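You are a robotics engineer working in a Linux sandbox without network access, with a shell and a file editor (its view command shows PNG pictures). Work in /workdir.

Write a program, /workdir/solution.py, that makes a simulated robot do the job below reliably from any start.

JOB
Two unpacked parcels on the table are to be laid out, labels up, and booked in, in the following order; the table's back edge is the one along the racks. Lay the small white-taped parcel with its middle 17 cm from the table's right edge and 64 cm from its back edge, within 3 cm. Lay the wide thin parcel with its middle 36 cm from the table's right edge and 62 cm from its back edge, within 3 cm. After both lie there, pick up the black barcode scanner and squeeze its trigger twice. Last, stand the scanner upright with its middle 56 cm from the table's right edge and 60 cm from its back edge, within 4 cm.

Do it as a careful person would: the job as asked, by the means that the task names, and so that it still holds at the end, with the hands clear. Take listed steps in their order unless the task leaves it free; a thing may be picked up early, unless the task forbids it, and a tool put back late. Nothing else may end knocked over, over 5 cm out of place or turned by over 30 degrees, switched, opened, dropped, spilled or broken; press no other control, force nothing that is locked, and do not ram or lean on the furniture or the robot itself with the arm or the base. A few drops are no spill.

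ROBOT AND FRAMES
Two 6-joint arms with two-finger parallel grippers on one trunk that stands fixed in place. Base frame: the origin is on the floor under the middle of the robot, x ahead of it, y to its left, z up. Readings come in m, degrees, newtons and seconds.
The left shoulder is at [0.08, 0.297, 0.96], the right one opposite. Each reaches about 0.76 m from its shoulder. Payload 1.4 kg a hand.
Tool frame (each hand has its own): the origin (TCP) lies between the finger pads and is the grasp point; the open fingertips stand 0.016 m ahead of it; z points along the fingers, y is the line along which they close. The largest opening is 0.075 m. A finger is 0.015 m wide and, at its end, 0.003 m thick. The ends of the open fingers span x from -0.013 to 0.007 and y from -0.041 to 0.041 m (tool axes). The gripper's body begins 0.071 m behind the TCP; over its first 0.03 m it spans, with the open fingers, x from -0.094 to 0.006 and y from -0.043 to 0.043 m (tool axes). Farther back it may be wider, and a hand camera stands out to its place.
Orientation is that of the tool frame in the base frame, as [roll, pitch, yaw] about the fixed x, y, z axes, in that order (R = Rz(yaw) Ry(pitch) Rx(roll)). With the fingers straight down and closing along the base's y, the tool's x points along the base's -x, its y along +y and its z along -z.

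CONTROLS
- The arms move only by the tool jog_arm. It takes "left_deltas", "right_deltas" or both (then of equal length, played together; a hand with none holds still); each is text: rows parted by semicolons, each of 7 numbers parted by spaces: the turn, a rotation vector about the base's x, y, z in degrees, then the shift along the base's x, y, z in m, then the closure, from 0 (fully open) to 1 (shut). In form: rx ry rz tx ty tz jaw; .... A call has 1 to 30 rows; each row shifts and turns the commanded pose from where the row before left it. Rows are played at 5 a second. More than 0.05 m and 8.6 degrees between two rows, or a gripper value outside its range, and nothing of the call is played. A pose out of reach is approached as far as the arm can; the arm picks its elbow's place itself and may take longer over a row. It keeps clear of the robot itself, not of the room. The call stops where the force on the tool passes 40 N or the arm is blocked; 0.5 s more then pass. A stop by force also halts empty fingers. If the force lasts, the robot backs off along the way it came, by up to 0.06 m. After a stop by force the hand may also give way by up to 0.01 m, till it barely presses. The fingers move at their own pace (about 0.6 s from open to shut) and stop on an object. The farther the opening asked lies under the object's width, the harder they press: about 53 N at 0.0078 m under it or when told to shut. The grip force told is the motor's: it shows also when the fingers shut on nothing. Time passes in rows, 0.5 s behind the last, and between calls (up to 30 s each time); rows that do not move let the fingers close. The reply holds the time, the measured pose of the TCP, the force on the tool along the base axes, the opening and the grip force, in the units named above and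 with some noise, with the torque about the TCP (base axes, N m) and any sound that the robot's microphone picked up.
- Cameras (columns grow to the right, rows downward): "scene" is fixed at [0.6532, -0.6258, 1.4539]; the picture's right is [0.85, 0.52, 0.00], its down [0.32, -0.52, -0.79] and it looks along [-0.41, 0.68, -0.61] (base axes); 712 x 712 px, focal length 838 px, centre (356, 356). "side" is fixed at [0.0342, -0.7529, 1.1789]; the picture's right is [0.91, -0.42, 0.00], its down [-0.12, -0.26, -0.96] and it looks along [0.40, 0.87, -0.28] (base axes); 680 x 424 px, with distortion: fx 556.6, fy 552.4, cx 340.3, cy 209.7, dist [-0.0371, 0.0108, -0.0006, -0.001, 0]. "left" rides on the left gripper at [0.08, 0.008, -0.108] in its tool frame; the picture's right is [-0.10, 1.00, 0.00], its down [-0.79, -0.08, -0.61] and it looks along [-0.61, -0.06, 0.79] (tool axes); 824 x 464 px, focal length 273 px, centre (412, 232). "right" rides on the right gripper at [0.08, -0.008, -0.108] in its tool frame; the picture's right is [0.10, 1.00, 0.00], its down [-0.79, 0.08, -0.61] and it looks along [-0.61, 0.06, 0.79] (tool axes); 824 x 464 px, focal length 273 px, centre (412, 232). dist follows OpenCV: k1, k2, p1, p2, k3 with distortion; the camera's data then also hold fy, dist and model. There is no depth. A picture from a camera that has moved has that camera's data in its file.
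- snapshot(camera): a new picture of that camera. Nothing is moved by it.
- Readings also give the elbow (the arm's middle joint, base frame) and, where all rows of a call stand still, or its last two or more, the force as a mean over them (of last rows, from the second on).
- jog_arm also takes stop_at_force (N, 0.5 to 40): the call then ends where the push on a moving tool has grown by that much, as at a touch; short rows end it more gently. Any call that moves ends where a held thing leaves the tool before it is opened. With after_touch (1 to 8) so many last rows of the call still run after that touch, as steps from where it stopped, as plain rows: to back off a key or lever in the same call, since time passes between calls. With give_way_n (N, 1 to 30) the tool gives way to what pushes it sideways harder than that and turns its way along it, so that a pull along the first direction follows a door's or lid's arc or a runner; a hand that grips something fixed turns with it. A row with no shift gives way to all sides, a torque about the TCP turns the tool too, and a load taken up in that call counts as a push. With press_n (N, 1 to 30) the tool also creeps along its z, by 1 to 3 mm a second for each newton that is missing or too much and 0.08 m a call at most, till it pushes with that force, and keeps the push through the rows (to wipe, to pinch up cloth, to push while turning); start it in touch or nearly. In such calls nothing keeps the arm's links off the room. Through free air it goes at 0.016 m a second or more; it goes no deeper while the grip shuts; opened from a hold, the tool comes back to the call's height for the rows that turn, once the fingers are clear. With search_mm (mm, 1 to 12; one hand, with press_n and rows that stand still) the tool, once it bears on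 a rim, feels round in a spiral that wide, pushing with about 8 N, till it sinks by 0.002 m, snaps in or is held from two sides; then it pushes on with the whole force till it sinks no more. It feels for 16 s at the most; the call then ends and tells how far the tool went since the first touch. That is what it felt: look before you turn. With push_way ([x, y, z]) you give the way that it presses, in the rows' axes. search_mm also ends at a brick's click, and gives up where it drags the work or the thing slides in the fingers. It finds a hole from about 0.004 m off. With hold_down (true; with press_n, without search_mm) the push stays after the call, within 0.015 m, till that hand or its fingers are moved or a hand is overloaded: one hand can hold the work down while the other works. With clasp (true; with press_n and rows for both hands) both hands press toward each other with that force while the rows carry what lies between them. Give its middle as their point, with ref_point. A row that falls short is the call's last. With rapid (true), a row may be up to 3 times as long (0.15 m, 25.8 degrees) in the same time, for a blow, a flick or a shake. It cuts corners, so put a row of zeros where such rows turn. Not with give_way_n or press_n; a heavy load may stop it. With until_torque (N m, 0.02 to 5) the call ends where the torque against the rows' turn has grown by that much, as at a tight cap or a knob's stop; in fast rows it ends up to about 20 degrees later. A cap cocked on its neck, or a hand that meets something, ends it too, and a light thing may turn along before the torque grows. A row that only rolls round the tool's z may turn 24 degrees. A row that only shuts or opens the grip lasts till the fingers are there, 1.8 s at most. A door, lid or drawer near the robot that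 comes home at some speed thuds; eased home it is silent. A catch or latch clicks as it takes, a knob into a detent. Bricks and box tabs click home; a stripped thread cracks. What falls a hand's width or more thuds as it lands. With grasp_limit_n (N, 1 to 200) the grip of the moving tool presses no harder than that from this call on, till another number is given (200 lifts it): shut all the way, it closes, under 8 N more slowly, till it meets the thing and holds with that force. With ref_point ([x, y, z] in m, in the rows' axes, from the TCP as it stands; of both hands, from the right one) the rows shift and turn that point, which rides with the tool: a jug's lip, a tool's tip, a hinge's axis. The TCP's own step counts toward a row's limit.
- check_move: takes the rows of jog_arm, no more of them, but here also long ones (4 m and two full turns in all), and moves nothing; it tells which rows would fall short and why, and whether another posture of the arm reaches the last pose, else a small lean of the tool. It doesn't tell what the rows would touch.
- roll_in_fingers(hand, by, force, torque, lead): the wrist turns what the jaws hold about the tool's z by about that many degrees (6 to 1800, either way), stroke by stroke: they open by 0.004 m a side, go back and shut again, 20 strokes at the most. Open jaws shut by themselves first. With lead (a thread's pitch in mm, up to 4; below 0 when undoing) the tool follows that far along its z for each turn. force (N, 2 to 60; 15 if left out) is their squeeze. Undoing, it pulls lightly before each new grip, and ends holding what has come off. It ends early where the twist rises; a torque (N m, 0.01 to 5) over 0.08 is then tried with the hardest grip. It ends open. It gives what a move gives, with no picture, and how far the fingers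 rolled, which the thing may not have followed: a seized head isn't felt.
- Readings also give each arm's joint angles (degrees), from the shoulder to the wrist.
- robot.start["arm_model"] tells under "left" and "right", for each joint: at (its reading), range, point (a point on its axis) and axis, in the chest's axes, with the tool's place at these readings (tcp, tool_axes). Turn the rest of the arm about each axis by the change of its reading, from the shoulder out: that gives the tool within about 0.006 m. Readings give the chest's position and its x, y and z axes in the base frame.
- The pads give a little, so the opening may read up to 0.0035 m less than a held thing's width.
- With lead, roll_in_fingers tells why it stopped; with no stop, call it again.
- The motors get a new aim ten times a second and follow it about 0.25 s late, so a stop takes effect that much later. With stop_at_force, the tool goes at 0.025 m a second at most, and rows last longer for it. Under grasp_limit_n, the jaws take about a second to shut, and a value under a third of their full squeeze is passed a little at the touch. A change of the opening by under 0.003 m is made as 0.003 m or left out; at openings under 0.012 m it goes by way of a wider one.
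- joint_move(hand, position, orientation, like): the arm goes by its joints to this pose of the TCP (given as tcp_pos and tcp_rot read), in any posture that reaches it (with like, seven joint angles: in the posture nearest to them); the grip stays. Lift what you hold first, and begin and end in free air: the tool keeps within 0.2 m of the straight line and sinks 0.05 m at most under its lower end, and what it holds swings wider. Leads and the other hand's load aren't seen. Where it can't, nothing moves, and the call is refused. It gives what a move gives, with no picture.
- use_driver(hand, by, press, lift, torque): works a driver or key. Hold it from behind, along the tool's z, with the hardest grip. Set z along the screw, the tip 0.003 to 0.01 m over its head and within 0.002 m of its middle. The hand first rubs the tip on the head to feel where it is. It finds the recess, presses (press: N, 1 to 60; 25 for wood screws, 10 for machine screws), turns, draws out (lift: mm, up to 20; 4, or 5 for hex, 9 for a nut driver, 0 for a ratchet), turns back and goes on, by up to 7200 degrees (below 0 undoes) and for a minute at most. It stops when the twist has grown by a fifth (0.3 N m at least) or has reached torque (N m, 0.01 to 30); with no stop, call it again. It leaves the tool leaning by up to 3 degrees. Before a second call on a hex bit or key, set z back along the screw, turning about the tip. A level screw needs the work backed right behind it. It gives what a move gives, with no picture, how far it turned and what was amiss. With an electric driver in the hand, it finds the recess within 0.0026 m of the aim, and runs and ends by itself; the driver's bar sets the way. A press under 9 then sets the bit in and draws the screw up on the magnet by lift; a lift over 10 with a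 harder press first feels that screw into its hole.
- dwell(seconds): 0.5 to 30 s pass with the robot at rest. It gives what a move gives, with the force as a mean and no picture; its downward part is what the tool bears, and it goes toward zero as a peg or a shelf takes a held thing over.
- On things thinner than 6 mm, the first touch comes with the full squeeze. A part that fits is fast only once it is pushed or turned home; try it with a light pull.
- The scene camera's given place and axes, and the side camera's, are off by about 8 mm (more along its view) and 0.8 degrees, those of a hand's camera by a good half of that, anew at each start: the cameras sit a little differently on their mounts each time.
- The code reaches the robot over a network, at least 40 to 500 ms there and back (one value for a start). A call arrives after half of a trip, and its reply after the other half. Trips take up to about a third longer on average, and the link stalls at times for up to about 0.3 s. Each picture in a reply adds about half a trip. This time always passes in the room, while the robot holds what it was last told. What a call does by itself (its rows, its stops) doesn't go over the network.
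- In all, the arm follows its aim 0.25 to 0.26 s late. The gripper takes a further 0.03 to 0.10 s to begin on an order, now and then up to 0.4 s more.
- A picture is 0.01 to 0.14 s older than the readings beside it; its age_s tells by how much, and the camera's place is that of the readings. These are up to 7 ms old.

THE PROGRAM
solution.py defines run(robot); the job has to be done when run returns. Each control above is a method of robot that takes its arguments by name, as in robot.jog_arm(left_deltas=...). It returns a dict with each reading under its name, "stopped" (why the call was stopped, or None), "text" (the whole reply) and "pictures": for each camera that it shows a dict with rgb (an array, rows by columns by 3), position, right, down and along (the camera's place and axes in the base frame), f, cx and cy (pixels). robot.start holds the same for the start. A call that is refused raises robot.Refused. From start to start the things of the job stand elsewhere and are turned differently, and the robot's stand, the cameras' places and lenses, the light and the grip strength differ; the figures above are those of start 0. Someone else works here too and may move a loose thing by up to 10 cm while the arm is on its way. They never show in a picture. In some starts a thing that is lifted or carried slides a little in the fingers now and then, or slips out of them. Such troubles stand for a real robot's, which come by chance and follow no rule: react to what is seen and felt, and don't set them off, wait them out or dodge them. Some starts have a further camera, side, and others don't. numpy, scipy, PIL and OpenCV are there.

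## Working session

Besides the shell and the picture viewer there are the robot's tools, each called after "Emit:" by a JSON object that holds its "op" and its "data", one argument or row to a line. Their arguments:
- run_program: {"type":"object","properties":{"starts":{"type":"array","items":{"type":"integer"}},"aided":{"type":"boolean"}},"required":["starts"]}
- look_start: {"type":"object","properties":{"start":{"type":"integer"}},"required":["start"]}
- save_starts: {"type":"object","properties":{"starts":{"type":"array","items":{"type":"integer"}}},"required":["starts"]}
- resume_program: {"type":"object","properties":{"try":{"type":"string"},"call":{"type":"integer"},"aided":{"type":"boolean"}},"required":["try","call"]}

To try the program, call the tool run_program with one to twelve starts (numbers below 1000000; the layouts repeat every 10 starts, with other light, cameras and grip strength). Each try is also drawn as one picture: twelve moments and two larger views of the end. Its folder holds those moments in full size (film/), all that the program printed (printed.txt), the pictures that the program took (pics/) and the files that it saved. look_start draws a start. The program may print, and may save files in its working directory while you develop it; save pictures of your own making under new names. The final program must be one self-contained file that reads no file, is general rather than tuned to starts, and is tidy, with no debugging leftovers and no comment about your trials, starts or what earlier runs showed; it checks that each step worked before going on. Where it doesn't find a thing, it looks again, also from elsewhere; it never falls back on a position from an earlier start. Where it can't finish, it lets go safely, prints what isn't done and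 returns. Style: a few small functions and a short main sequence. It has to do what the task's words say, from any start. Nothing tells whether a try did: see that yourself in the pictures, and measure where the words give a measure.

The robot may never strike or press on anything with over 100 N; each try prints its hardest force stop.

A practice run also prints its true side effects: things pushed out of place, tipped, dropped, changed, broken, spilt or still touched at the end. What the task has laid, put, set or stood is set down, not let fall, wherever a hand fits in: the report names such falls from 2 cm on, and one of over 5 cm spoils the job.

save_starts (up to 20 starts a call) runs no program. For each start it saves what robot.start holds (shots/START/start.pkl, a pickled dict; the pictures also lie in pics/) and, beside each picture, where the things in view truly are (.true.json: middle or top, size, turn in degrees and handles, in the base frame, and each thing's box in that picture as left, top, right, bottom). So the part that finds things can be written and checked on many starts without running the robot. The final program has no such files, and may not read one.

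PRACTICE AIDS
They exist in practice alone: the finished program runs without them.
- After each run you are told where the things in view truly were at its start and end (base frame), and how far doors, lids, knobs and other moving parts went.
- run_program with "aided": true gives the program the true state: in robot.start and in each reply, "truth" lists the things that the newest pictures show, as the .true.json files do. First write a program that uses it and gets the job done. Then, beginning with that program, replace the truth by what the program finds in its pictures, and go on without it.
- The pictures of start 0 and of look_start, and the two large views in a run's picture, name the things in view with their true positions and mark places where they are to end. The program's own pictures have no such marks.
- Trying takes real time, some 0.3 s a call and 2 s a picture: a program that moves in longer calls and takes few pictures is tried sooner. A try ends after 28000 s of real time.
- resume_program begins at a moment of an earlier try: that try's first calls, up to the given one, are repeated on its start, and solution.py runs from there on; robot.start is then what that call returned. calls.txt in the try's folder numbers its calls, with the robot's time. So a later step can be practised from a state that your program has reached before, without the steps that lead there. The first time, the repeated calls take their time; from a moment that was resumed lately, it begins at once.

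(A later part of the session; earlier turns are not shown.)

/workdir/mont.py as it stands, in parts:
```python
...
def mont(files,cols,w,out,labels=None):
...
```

```bash
cd /workdir; cat src/c_arm.py src/d_vision.py
```

```text
# ---------------------------------------------------------------- the arms

OPENING = 0.075
LINKS = np.array([[0, 0, 0], [0.02, 0, 0], [0, 0, 0.264], [0.245, 0, 0.06], [0.074, 0, 0], [0, 0, 0]])
AXES = np.array([UP, LEFT, LEFT, LEFT, UP, AHEAD])
TOOL = frame([0.1663, 0, -0.044], turn(LEFT * np.pi / 2))
LIMITS = np.radians([[-140, -88, -65, -88, -85, -118], [140, 118, 85, 88, 85, 118]])
STIFFNESS = np.array([80, 80, 80, 10, 10, 10])
SLACK = np.radians([0.2, 0.55, 0.42, 0.38, 0.24, 0.28])
LINK_SHAPES = (box([-0.04, -0.05, -0.05], [0.04, 0.05, 0.31]), box([-0.04, -0.045, 0], [0.28, 0.045, 0.1]),
               box([-0.035, -0.045, -0.035], [0.105, 0.045, 0.09]))
HAND_SHAPES = (box([-0.095, -0.047, -0.08], [0.008, 0.047, -0.056]), box([-0.075, -0.031, -0.2], [-0.013, 0.031, -0.08]),
               box([0.066, -0.018, -0.138], [0.103, 0.018, -0.102]))
FINGER = np.array([[0.007, 0, 0.016], [-0.002, 0, 0.016], [0.007, 0.003, 0.016], [0.007, 0, -0.058],
                   [0.007, 0.035, -0.042], [0.007, 0.035, -0.058], [-0.094, 0, -0.044], [-0.094, 0.033, -0.05]])


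class Arm:
    """One arm. Its poses are those of the real fingers: the reading times self.error."""

    def __init__(self, robot, side):
        self.robot, self.side = robot, side
        self.base = np.array([0.06, 0.3 if side == "left" else -0.3, 0.96])
        self.error, self.way, self.spring, self.jaw = np.eye(4), np.zeros(6), np.zeros(6), 0.0
        self.read(robot.start)
        self.mount = inverse(self.reading) @ camera_pose(robot.start["pictures"][side])

    def read(self, reply):
        axes = Rotation.from_euler("xyz", reply[self.side + "_tcp_rot"], degrees=True).as_matrix()
        self.reading = frame(reply[self.side + "_tcp_pos"], axes)
        self.opening = reply[self.side + "_opening"]
        self.q = self.solve(self.pose)[0]

    @property
    def pose(self):
        return self.reading @ self.error

    @pose.setter
    def pose(self, pose):
        self.error = inverse(self.reading) @ pose

    def chain(self, q):
        """The frames of the six links, and last the tool's as it would be read."""
        frames = [frame(self.base)]
        for link, axis, angle in zip(LINKS, AXES, q):
            frames.append(frames[-1] @ frame(link, turn(axis * angle)))
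        return frames[1:] + [frames[-1] @ TOOL]

    def solve(self, pose):
        """Joint angles for a pose, and the degrees they keep from their limits (below 0: out of reach)."""
        wrist = pose @ inverse(TOOL @ self.error)
        x, y, z = wrist[:3, 3] - self.base
        swing = np.arctan2(y, x)
        m = turn(-UP * swing) @ wrist[:3, :3]
        pitch = np.arctan2(-m[2, 0], m[0, 0])
        out, up = np.hypot(x, y) - LINKS[1, 0] - LINKS[4, 0] * np.cos(pitch), z + LINKS[4, 0] * np.sin(pitch)
        upper, fore = length(LINKS[2]), length(LINKS[3])
        bend = np.arccos(np.clip((out ** 2 + up ** 2 - upper ** 2 - fore ** 2) / (2 * upper * fore), -1, 1))
        shoulder = np.arctan2(out, up) - np.arctan2(fore * np.sin(bend), upper + fore * np.cos(bend))
        elbow = bend - np.arctan2(LINKS[3, 0], LINKS[3, 2])
        q = np.array([swing, shoulder, elbow, pitch - shoulder - elbow,
                      np.arcsin(np.clip(m[1, 0], -1, 1)), np.arctan2(-m[1, 2], m[1, 1])])
        return q, np.degrees(min((q - LIMITS[0]).min(), (LIMITS[1] - q).min()))

    def margin(self, *poses):
        return min(self.solve(pose)[1] for pose in poses)

    def parts(self, q, opening):
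        """The corners of the arm's convex parts, in the base frame."""
        frames = self.chain(q)
        fingers = [(FINGER + LEFT * opening / 2) * [1, side, 1] for side in (-1, 1)]
        return ([apply(link, shape) for link, shape in zip(frames[1:], LINK_SHAPES)]
                + [apply(frames[-1] @ self.error, shape) for shape in (*HAND_SHAPES, *fingers)])

    def follow(self, path, forces=None):
        """Play joint angles, one set a row, allowing for the joints' friction and for a push on the work."""
        last, rows, before = self.chain(self.q + self.way * SLACK + self.spring)[-1], [], self.q
        for k, q in enumerate(path):
            moving = np.abs(q - before) > np.radians(0.12)
            self.way, before = np.where(moving, np.sign(q - before), self.way), np.where(moving, q, before)
            self.spring = np.zeros(6) if forces is None else self.levers(q) @ forces[k] / STIFFNESS
            aim = self.chain(q + self.way * SLACK + self.spring)[-1]
            shift, spin = between(last, aim)
            count = int(max(length(shift) / 0.045, length(spin) / 0.14)) + 1
            rows += [np.r_[np.degrees(spin) / count, shift / count, self.jaw]] * count
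            last = aim
        self.play(rows)

    def levers(self, q):
        *links, tool = self.chain(q)
        return np.array([np.cross(link[:3, :3] @ axis, tool[:3, 3] - link[:3, 3]) for link, axis in zip(links, AXES)])

    def play(self, rows, **options):
        for first in range(0, len(rows), 30):
            text = "; ".join(" ".join(f"{value:.5f}" for value in row) for row in rows[first:first + 30])
            reply = self.robot.jog_arm(**{self.side + "_deltas": text}, **options)
            self.read(reply)
            if reply["stopped"] or "out of reach" in reply["text"]:
                self.way, self.spring = np.zeros(6), np.zeros(6)
                print("BLOCKED", self.side, reply["stopped"], [l for l in reply["text"].splitlines() if "reach" in l])
                return

    def line(self, goal, step):
        """Joint angles along a straight line that begins and ends gently."""
        shift, spin = between(self.pose, goal)
        path = [self.solve(moved(self.pose, share * shift, share * spin))
                for share in eased(max(length(shift), 0.25 * length(spin)) / step)]
        if min(margin for _, margin in path) < -3:
            raise Trouble(f"the {self.side} arm cannot reach far enough")
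        return [q for q, _ in path]

    def move(self, goal, step=0.02, within=0.003):
        """Go straight to a pose and make up for what the soft joints leave over."""
        for _ in range(4):
            self.follow(self.line(goal, step))
            shift, spin = between(self.pose, goal)
            if max(length(shift), 0.1 * length(spin)) < within:
                return
            if length(shift) > 0.025:
                raise Trouble(f"the {self.side} hand is held up on its way")

    def grip(self, opening, rows=5, **options):
        self.jaw = 1 - opening / OPENING
        self.play([np.r_[np.zeros(6), self.jaw]] * rows, **options)


# ---------------------------------------------------------------- seeing

WORK_AREA = np.array([(x, y, TABLE_HEIGHT) for x in np.arange(0.38, 0.62, 0.01) for y in np.arange(-0.34, 0.5, 0.01)])


def camera_pose(picture):
    axes = np.c_[picture["right"], picture["down"], picture["along"]]
    return frame(picture["position"], turn(turn_vector(axes)))


class Pinhole:
    def __init__(self, pose, focal, size, centre):
        self.pose, self.focal, self.size, self.centre = pose, focal, np.array(size), np.array(centre)

    @property
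    def matrix(self):
        return np.c_[[self.focal, 0, 0], [0, self.focal, 0], [*self.centre, 1]] @ self.pose[:3, :3].T

    def pixels(self, local):
        return self.centre + self.focal * local[..., :2] / np.maximum(local[..., 2:], 0.005)

    def cover(self, parts, pose=np.eye(4), rim=0):
        """The pixels that convex parts take up, with a rim."""
        mask, relative = np.zeros(self.size[::-1], np.uint8), inverse(self.pose) @ pose
        for part in parts:
            local = apply(relative, part)
            if (local[:, 2] > 0.02).sum() > 2:
                hull = cv2.convexHull(np.int32(self.pixels(local[local[:, 2] > 0.02]).round()))
                cv2.fillConvexPoly(mask, hull, 1)
        return cv2.dilate(mask, np.ones((2 * rim + 1, 2 * rim + 1), np.uint8)) > 0

    def toward(self, point, radius, grain):
        """A camera in the same place that looks straight at a point, with pixels of a given size there."""
        ray, half = point - self.pose[:3, 3], int(radius / grain)
        axes = Rotation.align_vectors([ray], [UP])[0].as_matrix()
        return Pinhole(frame(self.pose[:3, 3], axes), length(ray) / grain, [2 * half + 1] * 2, [half] * 2)


class FixedCamera:
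    def __init__(self, picture):
        self.pose, self.mount = camera_pose(picture), np.eye(4)


class View(Pinhole):
    """A picture, what carries its camera, and where the arms hide the scene."""

    def __init__(self, picture, carrier, arms=()):
        self.carrier, self.focal = carrier, picture["f"]
        self.centre = np.array([picture["cx"], picture["cy"]]) - 0.5
        self.logs = np.log(cv2.GaussianBlur(np.float32(picture["rgb"]), (0, 0), 0.8) + 10)
        self.size = np.array(self.logs.shape[1::-1])
        self.arms = self.cover([filled(part) for arm in arms for part in arm.parts(arm.q, arm.opening)], rim=4)

    @property
    def pose(self):
        return self.carrier.pose @ self.carrier.mount

    def shade(self, colour):
        """How much each pixel has of a colour; not a number where the arms are."""
        return np.where(self.arms, np.nan, self.logs @ np.float32(colour))

    def sample(self, image, pixels):
        return map_coordinates(image, np.moveaxis(pixels, -1, 0)[::-1], order=1, cval=np.nan)

    def standout(self, colour):
        """How much more each pixel has of a colour than the table's cloth."""
        shade = self.shade(colour)
        cloth = self.sample(shade, self.pixels(apply(inverse(self.pose), WORK_AREA)))
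        return shade - np.nanpercentile(np.r_[cloth, np.nanmedian(shade)], 40)

    def locate(self, thing, spots, turns, reach, hiding=(), grain=0.004):
        """Match the thing's silhouette, turned by each of the angles, within reach of each of the poses.

        Gives the best score (1 is perfect) and that pose.
        """
        mask = np.clip((self.standout(thing.colour) - 0.45) / 0.4, 0, 1)
        for other in hiding:
            mask[self.cover(other.parts, other.pose)] = np.nan
        mask, best = np.float32(np.nan_to_num(mask, nan=0.3)), (0, spots[0])
        for spot in spots:
            middle = apply(spot, thing.middle)
            wide, close = (self.toward(middle, 1.2 * thing.radius + 0.012 + more, grain) for more in (reach, 0))
            if apply(inverse(self.pose), middle)[2] < 0.3 * length(middle - self.pose[:3, 3]):
                continue
            patch = cv2.warpPerspective(mask, wide.matrix @ inverse(self.matrix), wide.size, borderValue=0.3)
            patch = cv2.GaussianBlur(patch, (0, 0), 0.7)
            for angle in turns if patch.max() > 0.6 else ():
                pose = moved(spot, 0, UP * np.radians(angle))
                pose = moved(pose, middle - apply(pose, thing.middle))
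                inside = close.cover(thing.parts, pose) & ~close.cover(thing.labels, pose)
                outside = close.cover(thing.parts, pose, rim=3) & ~inside
                template = np.float32(inside / inside.sum() - outside / outside.sum())
                _, score, _, corner = cv2.minMaxLoc(cv2.matchTemplate(patch, template, cv2.TM_CCORR))
                ray = inverse(wide.matrix) @ [*(corner + close.centre), 1]
                if score > best[0] and ray[2] * (middle - self.pose[:3, 3])[2] > 0:
                    best = score, moved(pose, self.pose[:3, 3] + ray * (middle - self.pose[:3, 3])[2] / ray[2] - middle)
        return best

    def table_edge(self, starts, ends, inward):
        """Of the lines from starts to ends, the one with cloth on its inner side only: its score and number."""
        cloth = np.clip(self.standout(BLUISH) / 0.5 + 1.3, 0, 1)
        line = np.linspace(starts, ends, 60, axis=1)
        inner, outer = (np.array([self.sample(cloth, self.pixels(apply(inverse(self.pose), line + gap * inward)))
                                  for gap in side * np.array([0.005, 0.012, 0.025])]) for side in (1, -1))
        scores = np.nan_to_num(inner - outer).mean((0, 2))
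        return scores.max(), scores.argmax()

    def outline(self, thing):
        """Points on the outlines of a thing's parts (camera frame), outward normals and part numbers."""
        points, normals, numbers = [np.zeros((0, 3))], [np.zeros((0, 2))], []
        for number, part in enumerate(thing.parts):
            local = apply(inverse(self.pose) @ thing.pose, part)
            local = local[local[:, 2] > 0.02]
            if len(local) < 3:
                continue
            hull = local[cv2.convexHull(np.float32(self.pixels(local)), returnPoints=False)[:, 0]]
            edges = np.roll(hull, -1, 0) - hull
            across = (np.roll(self.pixels(hull), -1, 0) - self.pixels(hull))[:, ::-1] * [1, -1]
            ends = np.cumsum(np.linalg.norm(edges, axis=1))
            along = np.arange(0, ends[-1], thing.spacing)
            k = np.searchsorted(ends, along, side="right")
            points.append(hull[k] + edges[k] * (1 - (ends[k] - along) / np.linalg.norm(edges[k], axis=1))[:, None])
            normals.append(across[k] / (np.linalg.norm(across[k], axis=1, keepdims=True) + 1e-9))
            numbers += [number] * len(k)
        return np.concatenate(points), np.concatenate(normals), np.array(numbers)

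    def edges(self, thing, hiding, reach):
        """Look across the free stretches of the thing's outline for its edges.

        Gives the outline's points, the directions looked in, how far off each edge is (m),
        how exactly that can be told (m) and how clear the edge is (0 to 1).
        """
        points, normals, numbers = self.outline(thing)
        pixels, shade = self.pixels(points), self.shade(thing.colour)
        keep = np.isfinite(self.sample(shade, pixels))
        for other in hiding:
            for number, part in enumerate(other.parts):
                covered = self.sample(np.float32(self.cover([part], other.pose, 2)), pixels) > 0
                keep &= ~covered | ((numbers == number) & (other is thing))
        points, normals, pixels, depth = points[keep], normals[keep], pixels[keep], points[keep, 2]
        offsets = (reach * self.focal * (1 / depth + 0.7) + 1)[:, None] * np.linspace(-1, 1, 33)
        inside, outside = (self.sample(shade, pixels[:, None] + (offsets + side)[..., None] * normals[:, None])
                           for side in (-1.5, 1.5))
        drop = np.nan_to_num(inside - outside)
        best = np.argmax(drop * (1 - 0.5 * np.linspace(-1, 1, 33) ** 2), axis=1)[:, None]
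        peak = np.take_along_axis(drop, best, 1)
        near = np.abs(offsets - np.take_along_axis(offsets, best, 1)) < 2.5
        weights = np.maximum(drop - 0.6 * peak, 0) * near + 1e-9
        miss = (weights * offsets).sum(1) / weights.sum(1) * depth / self.focal
        pull = np.c_[normals, -(normals * points[:, :2]).sum(1) / depth]
        return (apply(self.pose, points), pull @ self.pose[:3, :3].T, miss,
                np.hypot(0.0006, 0.7 * depth / self.focal), np.clip(3 * peak[:, 0] - 0.3, 0, 1))


def leeway(shift, degrees, level=False):
    """How far a body may be from its assumed pose; a level one stays flat on the table."""
    return np.repeat([shift, np.radians(degrees)], 3) * ([1, 1, 0, 0, 0, 1] if level else 1)


def fit(views, things, hiding, free, reaches=(0.012, 0.009, 0.006, 0.004, 0.003)):
    """Move the free bodies, things and cameras alike, until the things' outlines lie on the pictures' edges.

    Gives for each thing the share of its visible outline that found an edge.
    """
    scale, total = np.concatenate(list(free.values())), np.zeros(6 * len(free))
    for reach in reaches:
        found = [(view, thing, *view.edges(thing, hiding, reach)) for view in views for thing in things]
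        slopes = np.concatenate([
            np.hstack([((body is thing) - (body is view.carrier))
                       * np.c_[pull, np.cross(points - body.pose[:3, 3], pull)] for body in free])
            for view, thing, points, pull, *_ in found]) * scale
        miss, spread, clear = (np.concatenate([each[k] for each in found]) for k in (4, 5, 6))
        step = np.zeros(len(total))
        for width in (0.7, 0.4, 0.25, 0.15):
            weights = 0.2 * clear / spread ** 2 / (1 + ((miss - slopes @ step) / (spread + width * reach)) ** 2) ** 2
            step = np.linalg.solve(slopes.T * weights @ slopes + np.eye(len(total)), slopes.T * weights @ miss - total)
        total += step
        for body, change in zip(free, (step * scale).reshape(-1, 2, 3)):
            body.pose = moved(body.pose, *change)
    hits = clear * (np.abs(miss - slopes @ step) < 2 * spread)
    owners = np.concatenate([np.full(len(each[4]), things.index(each[1])) for each in found])
    return {thing: hits[owners == k].sum() / ((owners == k).sum() + 10) for k, thing in enumerate(things)}
```

```bash
cd /workdir; cat off.py; echo ------; cat t_vis.py; echo ------; cat kin2.py; echo ------; cat meet.py; echo -----; cat mont.py
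```

```text
import pickle,numpy as np
np.set_printoptions(precision=4,suppress=True,linewidth=200)
class Fake:
    def __init__(s,n): s.start=pickle.load(open(f'/workdir/shots/{n}/start.pkl','rb'))
------
from off import *
import json,time,sys
for f in 'a_geom b_things c_arm d_vision'.split(): exec(open(f'src/{f}.py').read())
def truth(n):
    T={}
    for c in('scene','left','right'):
        for o in json.load(open(f'shots/{n}/pics/000_{c}.true.json'))['things']: T[o['name']]=o
    return T
for n in range(20):
    r=Fake(n);T=truth(n);arms=[Arm(r,'left'),Arm(r,'right')];P=r.start['pictures']
    cam=FixedCamera(P['scene']);v=View(P['scene'],cam,arms)
    table=make_table();slim=make_parcel('slim',[.145,.0804,.0514],[.145,.064]);wide=make_parcel('wide',[.195,.1254,.0414],[.11,.07]);sc=make_scanner()
    t0=time.time();out=[]
    xs=np.arange(0.2,0.5,0.004)
    s,k=v.table_edge(np.c_[xs,0*xs-0.35,0*xs+.75],np.c_[xs,0*xs+0.7,0*xs+.75],AHEAD)
    out.append(f"front {s:.2f} {(xs[k]+.4075-T['sorting table']['centre'][0])*1000:.0f}")
    spots=[frame([xs[k]+x,y,.75]) for x in np.arange(0.05,0.36,0.1) for y in np.arange(-.4,.65,.1)];done=[]
    for th,nm,ang in((wide,'thin flat parcel',range(-90,90,15)),(slim,'slim white-taped parcel',range(-90,90,15)),(sc,'barcode scanner',range(0,360,20))):
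        s0,p=v.locate(th,spots,ang,0.06,done)
        s,th.pose=v.locate(th,[p],range(0,360,10),0.02,done,0.0025)
        s2=v.locate(th,[q for q in spots if length(q[:3,3]-th.pose[:3,3])>0.13],ang,0.06,done)[0]
        s3=v.locate(th,[th.pose],range(60,301,10) if th is sc else range(40,141,10),0.02,done,0.0025)[0]
        done.append(th)
        e=(np.degrees(heading(th.pose[:3,0]))-(T[nm]['yaw']-90 if th is sc else 0)+180)%360-180
        if th is not sc: e=(e+90)%180-90
        out.append(f"{th.name} {s0:.2f} {s:.2f}/{s2:.2f}/{s3:.2f} {((th.pose[:2,3]-T[nm]['centre'][:2])*1000).round()} {e:.0f}")
    print(n,' | '.join(out),f'{time.time()-t0:.1f}s',flush=True)
------
from off import *
exec(open('/workdir/src/a_geom.py').read())
LOW,HIGH=np.radians([[-140,-88,-65,-88,-88,-118],[140,118,85,88,88,118]])
HOME=np.array([[0,0,1],[0,1,0],[-1,0,0.]])
def ik(pose,side):
    w=apply(pose,[-0.044,0,-0.1663])-[0.06,0.3*side,0.96]
    swing=heading(w);c,s=np.cos(swing),np.sin(swing)
    m=np.array([[c,s,0],[-s,c,0],[0,0,1]])@pose[:3,:3]@HOME.T
    pitch=np.arctan2(-m[2,0],m[0,0])
    out,up=np.hypot(w[0],w[1])-0.02-0.074*np.cos(pitch),w[2]+0.074*np.sin(pitch)
    cb=(out**2+up**2-0.264**2-0.2522**2)/(2*0.264*0.2522)
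    if abs(cb)>1: return None,-(np.hypot(out,up)-0.5162)*200-11
    b=np.arccos(cb);sh=np.arctan2(out,up)-np.arctan2(0.2522*np.sin(b),0.264+0.2522*cb)
    el=b-np.arctan2(0.245,0.06)
    q=np.array([swing,sh,el,wrap(pitch-sh-el),np.arcsin(m[1,0]),np.arctan2(-m[1,2],m[1,1])])
    return q,np.degrees(min((q-LOW).min(),(HIGH-q).min()))
def hand_pts(w=0.0375):
    P=[]
    for s in(-1,1):
        P+=[(0.007,s*w,0.016),(-0.003,s*w,0.016),(-0.094,s*(w+0.03),-0.047),(0.007,s*(w+0.033),-0.05)]
    return np.vstack([P,box([-0.095,-0.045,-0.08],[0.007,0.045,-0.058]),box([-0.075,-0.03,-0.2],[-0.014,0.03,-0.08]),box([0.068,-0.02,-0.136],[0.102,0.02,-0.104])])
def head_grasp(t):
    # scanner frame; t>0 comes from behind, t<0 from the front
    return tool_pose([0.02,0,0.168],0 if t>=0 else np.pi,abs(t))
def pinch(side):
    z=np.array([0,side,0.]);x=UP;return frame([0.013,0.004*side,0.122],np.c_[x,np.cross(z,x),z])
SCAN=np.vstack([box([-0.057,-0.0275,0],[0.045,0.0275,0.003]),box([-0.018,-0.033,0.145],[0.057,0.033,0.191])])
------
from kin2 import *
import sys
r=Fake(3).start
for side,s in(('left',1),('right',-1)):
    R=Rotation.from_euler('xyz',r[side+'_tcp_rot'],degrees=True).as_matrix();print(np.degrees(ik(frame(r[side+'_tcp_pos'],R),s)[0]),r[side+'_joint angles'])
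rng=np.random.default_rng(0);H=hand_pts()
def score(v,t,side,tab):
    x,y,yaw,pit,rol,h=v
    R=Rotation.from_euler('xyz',[rol,pit,yaw],degrees=True).as_matrix()
    S=frame([0,0,0],R);S[:3,3]=[x,y,0]-apply(S,[0.01,0,0.12]);S[2,3]+=0.75+h-apply(S,SCAN)[:,2].min()
    Lp=S@head_grasp(t);Rp=S@pinch(side)
    m=min(ik(Lp,1)[1],ik(Rp,-1)[1],ik(Rp@frame([0,0,-0.07]),-1)[1])
    P=np.vstack([apply(Lp,H),apply(Rp,H),apply(Rp@frame([0,0,-0.07]),H),apply(S,SCAN)])
    floor=np.where(P[:,1]<tab[1]-0.277+0.065+0.04,0.805,0.75)
    cl=(P[:,2]-floor).min()
    ahead=(tab[0]-0.407+0.33-P[:,0].max())
    lean=np.degrees(np.arccos(R[2,2]))
    cost=lean+10*max(0,10-m)+3000*max(0,0.03-cl)+3000*max(0,-ahead)+300*h+1000*max(0,tab[1]-0.1-y)+1000*max(0,tab[0]-0.407+0.14-x)+1000*max(0,0.03-h)
    return cost,m,cl,lean,Lp,Rp
from scipy.optimize import minimize
for tab in((0.674,0.27),(0.774,0.22)):
  for t in(-55,-30,-10,10,30,55):
    res=[]
    for side in(1,-1):
        V=np.c_[rng.uniform(.4,.55,800),rng.uniform(.1,.25,800),rng.uniform(-180,180,800),rng.uniform(-80,80,800),rng.uniform(-80,80,800),rng.uniform(.03,.1,800)]
        c=[score(v,t,side,tab)[0] for v in V]
        for i in np.argsort(c)[:2]:
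            sc=np.array([.01,.01,10,10,10,.01])
            o=minimize(lambda u:score(V[i]+u*sc,t,side,tab)[0],np.zeros(6),method='Nelder-Mead',options=dict(maxfev=700,initial_simplex=np.vstack([np.zeros(6),np.eye(6)])));res.append((o.fun,side,V[i]+o.x*sc))
    f,side,v=min(res,key=lambda a:a[0]);c,m,cl,lean,Lp,Rp=score(v,t,side,tab)
    print(tab,t,side,v.round(2),f'cost {c:.0f} marg {m:.0f} cl {cl:.3f} lean {lean:.0f}',np.degrees(ik(Lp,1)[0]).round(),np.degrees(ik(Rp,-1)[0]).round(),flush=True)
-----
import sys,cv2,numpy as np
def mont(files,cols,w,out,labels=None):
    ims=[]
    for i,f in enumerate(files):
        im=cv2.imread(f) if isinstance(f,str) else f
        if im is None: im=np.zeros((100,100,3),np.uint8)
        im=cv2.resize(im,(w,int(im.shape[0]*w/im.shape[1])),interpolation=cv2.INTER_AREA)
        cv2.putText(im,str(labels[i] if labels else i),(5,20),0,0.6,(0,255,255),2)
        ims.append(im)
    h=max(i.shape[0] for i in ims)
    ims=[cv2.copyMakeBorder(i,0,h-i.shape[0],0,0,0) for i in ims]
    while len(ims)%cols: ims.append(np.zeros_like(ims[0]))
    cv2.imwrite(out,np.vstack([np.hstack(ims[i:i+cols]) for i in range(0,len(ims),cols)]))
if __name__=='__main__':
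    mont(sys.argv[4:],int(sys.argv[2]),int(sys.argv[3]),sys.argv[1])
```

```bash
cd /workdir; cat exp6.py; ls runs; ls runs/010*; ls runs/010*/pics | head -30; ls shots/0 shots/0/pics; cat shots/0/pics/*scene*.true.json
```

```text
import pickle
np.set_printoptions(precision=4,suppress=True,linewidth=200)
def run(robot):
    L=Arm(robot,'left');Rr=Arm(robot,'right');T={};log=[]
    L.error=nudge(np.r_[0,0,0,np.radians([0.8,2.6,4.6])])
    def look(c='scene'):
        rep=robot.snapshot(camera=c);T.update({o['name']:o for o in rep['truth']});log.append((c,rep['pictures'][c],L.reading,Rr.reading,L.opening,Rr.opening));return rep
    # right hand side-on, face-on and end-on to the scene camera
    p=robot.start['pictures']['scene'];al,ri,dn=[np.array(p[k]) for k in('along','right','down')]
    c=np.array(p['position'])+0.5*al+0.02*dn
    L.move(tool_pose([0.28,0.48,1.0],0.6,10))
    for R in (np.c_[np.cross(al,ri),al,ri],np.c_[np.cross(-al,ri),-al,ri],np.c_[np.cross(al,dn),al,dn],np.c_[np.cross(-al,dn),-al,dn],np.c_[al,np.cross(ri,al),ri],np.c_[al,np.cross(dn,al),dn]):
        R=turn(turn_vector(R));g=frame(c+0.06*R[:,2],R);path=Rr.line(g)
        print(g[:3,3],path is not None)
        if path is not None: Rr.move(g);look();Rr.grip(0);look();Rr.grip(0.075)
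    pickle.dump(log,open('log.pkl','wb'))
    Rr.move(tool_pose([0.3,-0.3,1.0],0,10))
    look()
    def show(n,a,name):
        look('left');o=T[name];print(n,a.pose[:3,3],'->',o['centre'],o['yaw'],o['tilt'],'open',a.opening,'trig',T['barcode scanner trigger'].get('now'))
    name='barcode scanner';c0=np.array(T[name]['centre']);face=np.radians(T[name]['yaw']-90);f=np.array([np.cos(face),np.sin(face),0])
    az=face-np.pi/2;u=np.array([np.cos(az),np.sin(az),0])
    c=c0+0.015*f;c[2]=0.86
    L.move(tool_pose(c-0.09*u+[0,0,0.08],az,60));L.move(tool_pose(c-0.06*u,az,78),within=0.002)
    for h,back in((0.11,0.012),(0.103,0.012),(0.096,0.012),(0.096,0.004),(0.089,0.004),(0.089,-0.004)):
        c[2]=0.75+h
        L.move(tool_pose(c-back*u,az,83),0.01,0.002)
        rep=L.grip(0.0,8,grasp_limit_n=6);show(f'{h} {back} F {rep["left_grasp_force"]}',L,name)
        if L.opening<0.066:
            for F in(10,15,20,30):
                rep=L.grip(0.0,6,grasp_limit_n=F);show(f'   F {F} {rep["left_grasp_force"]}',L,name);print([l for l in rep['text'].splitlines() if ':' not in l or 'sound' in l])
            look()
        L.grip(0.075,5,grasp_limit_n=200)
002_start0
003_start0
003_start13
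004_start3
005_start3
006_start3
007_start3
008_start3
009_start3
010_start3
calls.txt
film
film.png
log.pkl
pics
printed.txt
solution.py
000_left.json
000_left.png
000_right.json
000_right.png
000_scene.json
000_scene.png
000_side.json
000_side.png
004_scene.json
004_scene.png
006_scene.json
006_scene.png
010_scene.json
010_scene.png
012_scene.json
012_scene.png
016_scene.json
016_scene.png
023_left.json
023_left.png
028_left.json
028_left.png
030_left.json
030_left.png
032_left.json
032_left.png
035_left.json
035_left.png
037_left.json
037_left.png
shots/0:
pics
start.pkl

shots/0/pics:
000_left.json
000_left.png
000_left.true.json
000_right.json
000_right.png
000_right.true.json
000_scene.json
000_scene.png
000_scene.true.json
000_side.json
000_side.png
000_side.true.json
{"time_s": 0.0, "things": [{"name": "slim white-taped parcel", "centre": [0.489, 0.018, 0.777], "size": [0.15, 0.085, 0.055], "yaw": 0.0, "tilt": 0, "foot_top_z": [0.75, 0.805], "box": [471, 446, 631, 576]}, {"name": "sorting table", "centre": [0.674, 0.27, 0.375], "size": [1.27, 0.818, 0.75], "yaw": -90.0, "tilt": 0, "foot_top_z": [0.0, 0.75], "box": [168, 185, 712, 712]}, {"name": "thin flat parcel", "centre": [0.434, 0.138, 0.772], "size": [0.2, 0.13, 0.045], "yaw": 0.0, "tilt": 0, "foot_top_z": [0.75, 0.795], "box": [447, 366, 641, 485]}, {"name": "barcode scanner", "centre": [0.449, 0.277, 0.846], "size": [0.066, 0.115, 0.193], "yaw": -79.0, "tilt": 0, "foot_top_z": [0.75, 0.943], "handles": [[0.452, 0.277, 0.825]], "box": [553, 248, 636, 410]}, {"name": "barcode scanner trigger", "centre": [0.416, 0.27, 0.875], "handles": [[0.408, 0.269, 0.87]], "moves": "turns", "axis": [0.19, -0.98, 0.0], "pivot": [0.422, 0.271, 0.894], "now": -0.0, "shut_open": [0.0, 12.0], "box": [570, 302, 585, 324]}]}
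```

View /workdir/start0/pics/000_scene.png

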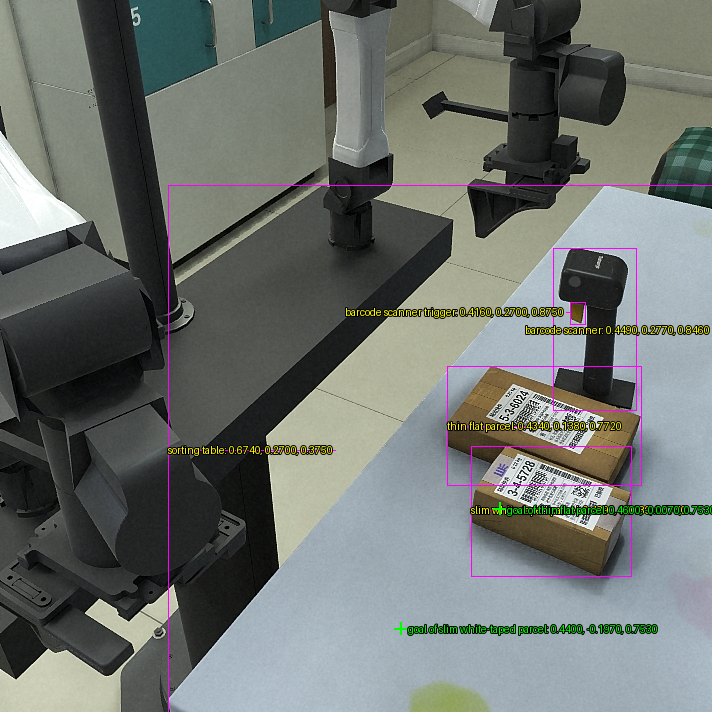

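View /workdir/start0/pics/000_left.png

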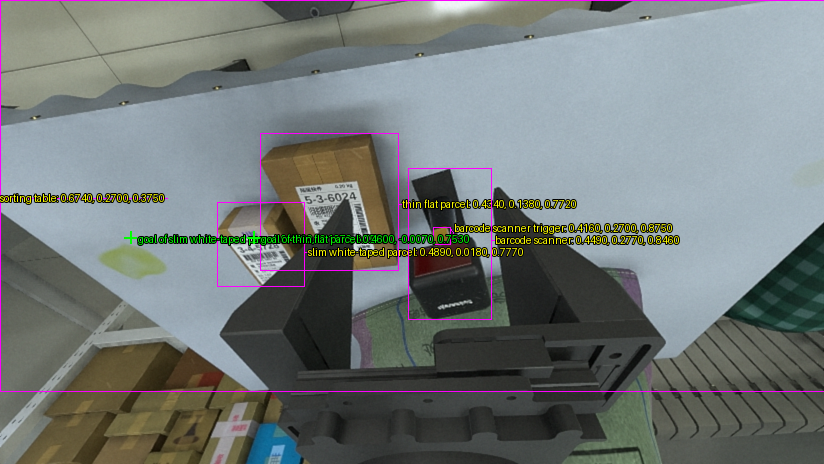

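```bash
cd /workdir; cat > t_crop.py <<'E'
import json,cv2,sys
from mont import mont
ims=[];lab=[]
for n in range(20):
    for c in('scene',):
        T={o['name']:o for o in json.load(open(f'shots/{n}/pics/000_{c}.true.json'))['things']}
        o=T.get('slim white-taped parcel')
        if not o: continue
        l,t,r,b=o['box'];cx,cy=(l+r)//2,(t+b)//2;h=max(r-l,b-t)//2+20
        im=cv2.copyMakeBorder(cv2.imread(f'shots/{n}/pics/000_{c}.png'),200,200,200,200,0)
        ims.append(im[cy+200-h:cy+200+h,cx+200-h:cx+200+h]);lab.append(f'{n}')
mont(ims,5,280,'view/slim.png',lab)
E
python3 t_crop.py
```

```text
(no output)
```

View /workdir/view/slim.png

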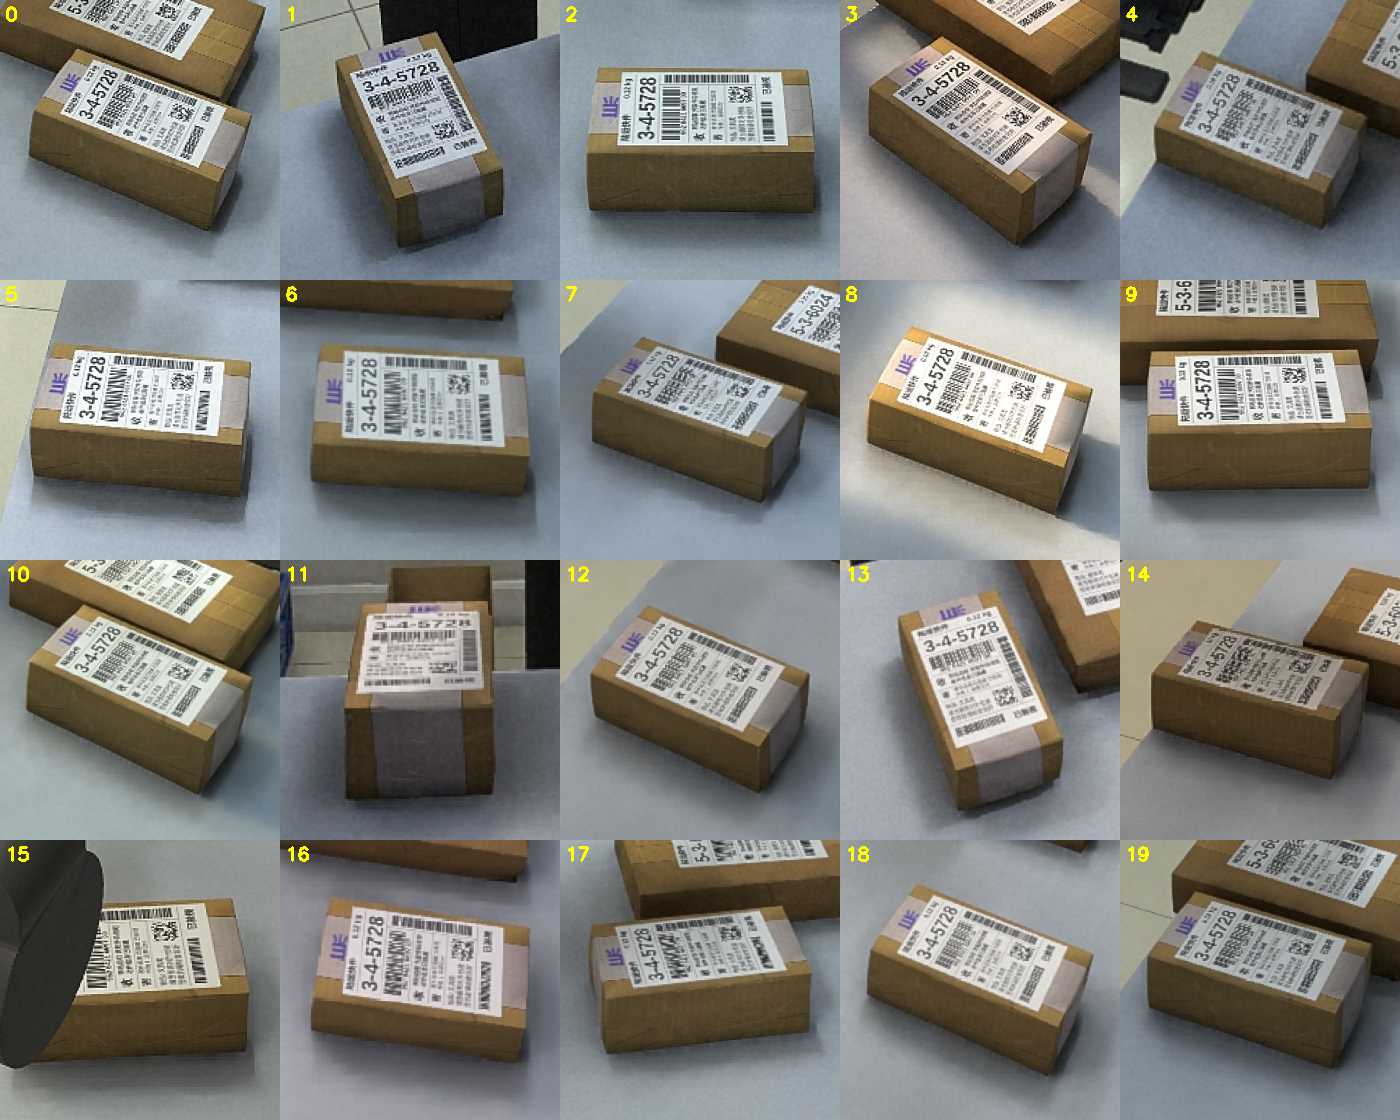

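```bash
cd /workdir; grep -l "drag\|ramp" exp*.py runs/*/solution.py; cat exp3.py | head -80; for r in 005 006 007; do echo == $r; head -c 2500 runs/${r}_start3/printed.txt; done
```

```text
exp1.py
exp2.py
exp4.py
runs/002_start0/solution.py
runs/003_start0/solution.py
runs/003_start13/solution.py
runs/005_start3/solution.py
runs/008_start3/solution.py
def run(robot):
    b=Bot(robot);h='left';k=b.kin[h]
    cp,cR=b.pose(h)
    def q(): return np.array(b.last[h+'_joint angles'])[k.idx]
    def cmd(p,R,tag='',pad=0,step=0.03):
        nonlocal cp,cR
        d=p-cp;w=np.degrees(rv(R@cR.T));n=int(max(1,np.ceil(np.linalg.norm(d)/step),np.ceil(np.linalg.norm(w)/7)))
        rep=b.rows(h,[np.r_[w/n,d/n,0]]*n+[np.zeros(7)]*pad);cp,cR=np.array(p),R
        qc=np.degrees(k.ik(cp,cR,np.radians(q()))[0])
        print(tag,rep['time'],'err',((b.pose(h)[0]-cp)*1000).round(1),'q',q(),'lag',(qc-q()).round(1),rep[h+'_contact_force'],rep['stopped'])
    R=tool(15,40);p=np.array([0.52,0.45,0.95])
    cmd(p,R,'go')
    for i in range(4): cmd(p,R,'wait')
    for ax in(0,1,2):
        for s in(1,1,1,1,-1,-1,-1,-1):
            cmd(cp+0.004*s*np.eye(3)[ax],R,f'{ax} {s}')
        cmd(cp,R,'wait',pad=4)
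    for i in range(2):
        cmd(p+[0,0,0.05],R,'up');cmd(cp,R,'wait',pad=4);cmd(p,R,'down');cmd(cp,R,'wait',pad=4)
    cmd(p+[0,0,0.05],R,'slow up',step=0.005);cmd(cp,R,'wait',pad=4);cmd(p,R,'slow down',step=0.005);cmd(cp,R,'wait',pad=4)
== 005
press [ 0.5464 -0.0728  0.8243] -> [0.548, -0.072, 0.777] 0.0 0 open 0.0
[-1.2, 0.6, 9.5] [-0.1155  3.3141  1.745   1.5648 -0.1075 -0.1135] [ 0.      2.6001  1.5344  2.4425 -0.1785 -0.0004]
load [ 0.5461 -0.077   0.8235] -> [0.548, -0.072, 0.777] 0.0 0 open 0.0
drag [ 0.5487 -0.1181  0.8247] -> [0.55, -0.11, 0.777] -1.0 0 open 0.0
    [5.3, 6.5, 6.0] [ 2.3 -2.8  0.4] [-1.7135  2.2065  2.3731  3.9264  3.0385 -1.3766] [-1.9244  2.7008  1.9575  5.1498  4.852  -1.3436]
drag [ 0.5476 -0.1592  0.8243] -> [0.548, -0.147, 0.777] 0.0 0 open 0.0
    [2.8, 5.2, 7.7] [ 1.2 -1.4  0. ] [-1.5641  2.2925  1.9533  3.8524  3.0362 -1.1269] [-1.9245  2.5905  1.8549  4.5636  5.072  -1.3436]
drag [ 0.5281 -0.225   0.8078] -> [0.548, -0.147, 0.777] 0.0 0 open 0.0
    [-3.9, 0.5, 2.7] [-18.3 -24.7 -16.5] [-0.0359  1.4774  0.2444  0.5077  0.5948 -0.2306] [-1.9245  2.4933  1.7374  3.9155  5.2721 -1.3436]
drag [ 0.5401 -0.2457  0.8053] -> [0.548, -0.147, 0.777] 0.0 0 open 0.0
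    [0.4, 1.5, -1.8] [ -6.3  -2.9 -19. ] [-0.1083 -0.8425  0.0082 -0.2719 -0.3474 -0.2706] [-1.9245  2.411   1.6108  3.2152  5.4439 -1.3433]
Fe [-0.3434  0.0677  1.3223]
unload [ 0.5401 -0.2466  0.8054] -> [0.548, -0.147, 0.777] 0.0 0 open 0.0
lift [ 0.5389 -0.2468  0.8631] -> [0.548, -0.147, 0.777] 0.0 0 open 0.0
press [0.4577 0.0632 0.877 ] -> [0.46, 0.068, 0.772] 0.0 0 open 0.0
[2.2, 1.8, 0.2] [  2.8789  29.3499  29.2239 -49.5142   0.2479  -1.6842] [ 0.      2.999   1.8244  3.7155 -0.2878 -0.0006]
load [0.477  0.0385 0.8771] -> [0.46, 0.068, 0.772] 0.0 0 open 0.0
drag [0.4888 0.0412 0.8897] -> [0.46, 0.068, 0.772] 0.0 0 open 0.0
    [-2.2, -0.5, -0.3] [ 6.1   9.25 12.7 ] [  1.1229  27.5757  32.5278 -50.6773  -0.4541  -3.5458] [-2.377   2.964   1.8889  3.6915  5.7469 -1.5561]
drag [0.4974 0.0058 0.8737] -> [0.46, 0.068, 0.772] 0.0 0 open 0.0
    [4.6, 4.1, 0.7] [-10.3   5.1  -3.3] [  0.3057  28.2651  30.603  -50.8133   0.008   -4.7778] [-2.377   2.9449  1.7954  3.0409  5.8702 -1.5561]
drag [ 0.5292 -0.019   0.8739] -> [0.46, 0.068, 0.772] 0.0 0 open 0.0
    [-4.0, -2.5, -0.2] [-3.5  11.55 -3.1 ] [ -0.5879  29.1462  29.1059 -49.3502   0.6681  -6.0836] [-2.377   2.9431  1.7072  2.3831  5.9632 -1.5561]
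drag [ 0.5597 -0.0471  0.87  ] -> [0.46, 0.068, 0.772] 0.0 0 open 0.0
    [-11.2, -5.1, -1.4] [ 2.  14.7 -7. ] [ -1.7404  27.8379  29.4515 -47.8965   0.595   -7.273 ] [-2.377   2.9587  1.6286  1.7289  6.0265 -1.5561]
Fe [  65.6024   35.0126 -105.1719]
unload [ 0.5821 -0.0297  0.8823] -> [0.46, 0.068, 0.772] 0.0 0 == 006
[0.4598 0.0681 0.8996]
SHORT right [0.46  0.068 0.84 ] time: 9.3
left_tcp_pos: [0.3077, 0.1267, 1.004]
left_tcp_rot: [-179.4, 0.1, 179.7]
left_contact_force: [-0.7, 0.5, -0.2]
left_wrist_torque: [0.01, 0.01, 0.01]
left_opening: 0.0749
left_grasp_force: 0.0
left_joint angles: [30.5, 14.8, 0.0, 82.3, 82.5, 89.5, 30.2]
left_elbow: [0.135, 0.256, 1.2149]
right_tcp_pos: [0.4596, 0.0685, 0.8801]
right_tcp_rot: [179.9, 29.8, -137.5]
right_contact_force: [1.8, 1.1, 2.2]
right_wrist_torque: [0.05, 0.05, 0.02]
right_opening: 0.0749
right_grasp_force: 0.1
right_joint angles: [42.7, 46.6, 0.0, 64.2, 39.4, 89.9, 0.1]
right_elbow: [0.2162, -0.157, 1.1409]
right
[0.4596 0.0685 0.8801]
[-80.  80.] 0.06 [-1.1811  0.7885  0.4   ] [0.  0.1 1.1] [-4.7, -1.7, -2.0]
[-80.  80.] 0.04 [-0.7541 -0.3077  0.9   ] [0.  0.1 1.1] [-3.5, -0.6, -1.5]
[-80.  80.] 0.02 [ 0.973  -0.1038 -2.4   ] [0.  0.1 1.1] [-3.8, -0.5, 2.3]
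[-80.  80.] 0 [ 0.4 -2.6  0.5] [0.  0.1 1.1] [-5.5, -3.6, -1.7]
[-60.  60.] 0.06 [ 0.     -0.8385  0.6   ] [ 0.1 -0.5 -3.4] [-5.9, -3.0, -2.9]
[-60.  60.] 0.04 [-0.2    0.341 -0.3  ] [ 0.1 -0.5 -3.4] [-7.3, -2.1, -2.6]
[-60.  60.] 0.02 [ 0.     -3.2795 -0.8   ] [ 0.1 -0.5 -3.4] [-6.3, -5.1, -2.7]
[-60.  60.] 0 [ 2.8 -2.5 -0.8] [ 0.1 -0.5 -3.4] [-5.7, -11.5, -2.5]
SHORT right [ 0.45   -0.0866  1.12  ] time: 56.9
left_tcp_pos: [0.5011, 0.0001, 1.0766]
left_tcp_rot: [-179.3, 79.5, 121.1]
left_contact_force: [4.4, -2.4, 0.7]
left_wrist_torque: [0.05, 0.01, 0.06]
left_opening: 0.0349
left_grasp_force: 0.1
left_joint angles: [24.6, 13.0, 0.0, 102.4, -12.7, 55.6, -7.1]
left_elbow: [0.1319, 0.267, 1.2171]
right_tcp_pos: [0.4367, -0.0645, 1.1269]
right_tcp_rot: [-10.9, 88.8, 52.7]
right_contact_force: [4.0, 1.5, 1.3]
right_wrist_torque: [0.01, -0.06, -0.04]
right_opening: 0.0749
right_grasp_force: 0.2
right_joint angles: [15.9, -5.6, 0.0, 122.5, -28.6, 42.4, 1.0]
right_elbow: [0.0551, -0.302, 1.223
[-45.  45.] 0.06 [0.3264 0.9264 0.3   ] [-0.7  0.2 -1.2] [1.3, -0.4, -3.3]
[-45.  45.] 0.04 [-1.1157 -1.1157 -0.2   ] [-0.7  0.2 -1.2] [-4.7, -4.4, -2.1]
[-45.  45.] 0.02 [-0.3579  0.1421 -3.    ] [-0.7  0.2 -1.2] [-1.0, -4.3, -3.8]
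[-45.  45.] 0 [-2.2  0.1 -3.2] [-0.7  0.2 -1.2] [-8.8, -9.2, -0.6]
[-30.  40.] 0.06 [ 0.2627 -0.8327 -3.1   ] [0.4 0.2 3.2] [1.3, -1.8, -2.3]
[-30.  40.] 0.04 [ 0.1418 -0.7885 -3.7   ] [0.4 0.2 3.2] [-5.9, -6.1, -1.7]
[-30.  40.] 0.02 [-0.0791 -1.8442 -2.4   ] [0.4 0.2 3.2] [-7.2, -10.3, -2.7]
[-30.  40.] 0 [-1.  -1.6 -1.3] [0.4 0.2 3.2] [-9.9, -11.5, -2== 007
[-148.  -88.    2.  -88.    2. -118.] [173. 118. 175.  88. 178. 118.]
[0.4599 0.0688 0.9002]
right hand would fall short: row 2, 3 (row 2: the arm would meet the other arm; short by 0.019 m and 0.0 degrees; no clear posture reaches the last pose from here; it does with the tool turned by [0.0, 14.0, 5.0] degrees about the base axes)
SHORT right [0.46  0.068 0.84 ] None 0, 0.0, 1.0]]
[0.4599 0.068  0.8808]
time: 9.5
left_tcp_pos: [0.3077, 0.1267, 1.004]
left_tcp_rot: [-179.4, 0.1, 179.7]
left_contact_force: [-0.8, 0.6, -0.3]
left_wrist_torque: [0.01, 0.01, 0.01]
left_opening: 0.0749
left_grasp_force: 0.0
left_joint angles: [30.5, 14.8, 0.0, 82.3, 82.5, 89.5, 30.2]
left_elbow: [0.135, 0.256, 1.2149]
right_tcp_pos: [0.4599, 0.068, 0.8808]
right_tcp_rot: [179.8, 29.9, -137.4]
right_contact_force: [5.9, 5.4, 2.5]
right_wrist_torque: [0.01, 0.1, -0.02]
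right_opening: 0.0749
right_grasp_force: 0.1
right_joint angles: [42.6, 46.5, 0.0, 64.3, 39.4, 89.8, -0.1]
right_elbow: [0.2162, -0.157, 1.1419]
right hand out of reach, approached as far as the arm can: row 2 (row 2: the arm would meet the other arm; short by 0.013 m and 0.0 degrees)
right joints allow a turn about the tool's z of: [120.0, 0.0]
chest position: [0.0001, -0.0001, 0.9601]
chest axes: [[1.0, 0.0, 0.0], [0.0, 1.0, 0.0], [0.0, 0.0, 1.0]]
[0.4599 0.0682 0.8411]
```

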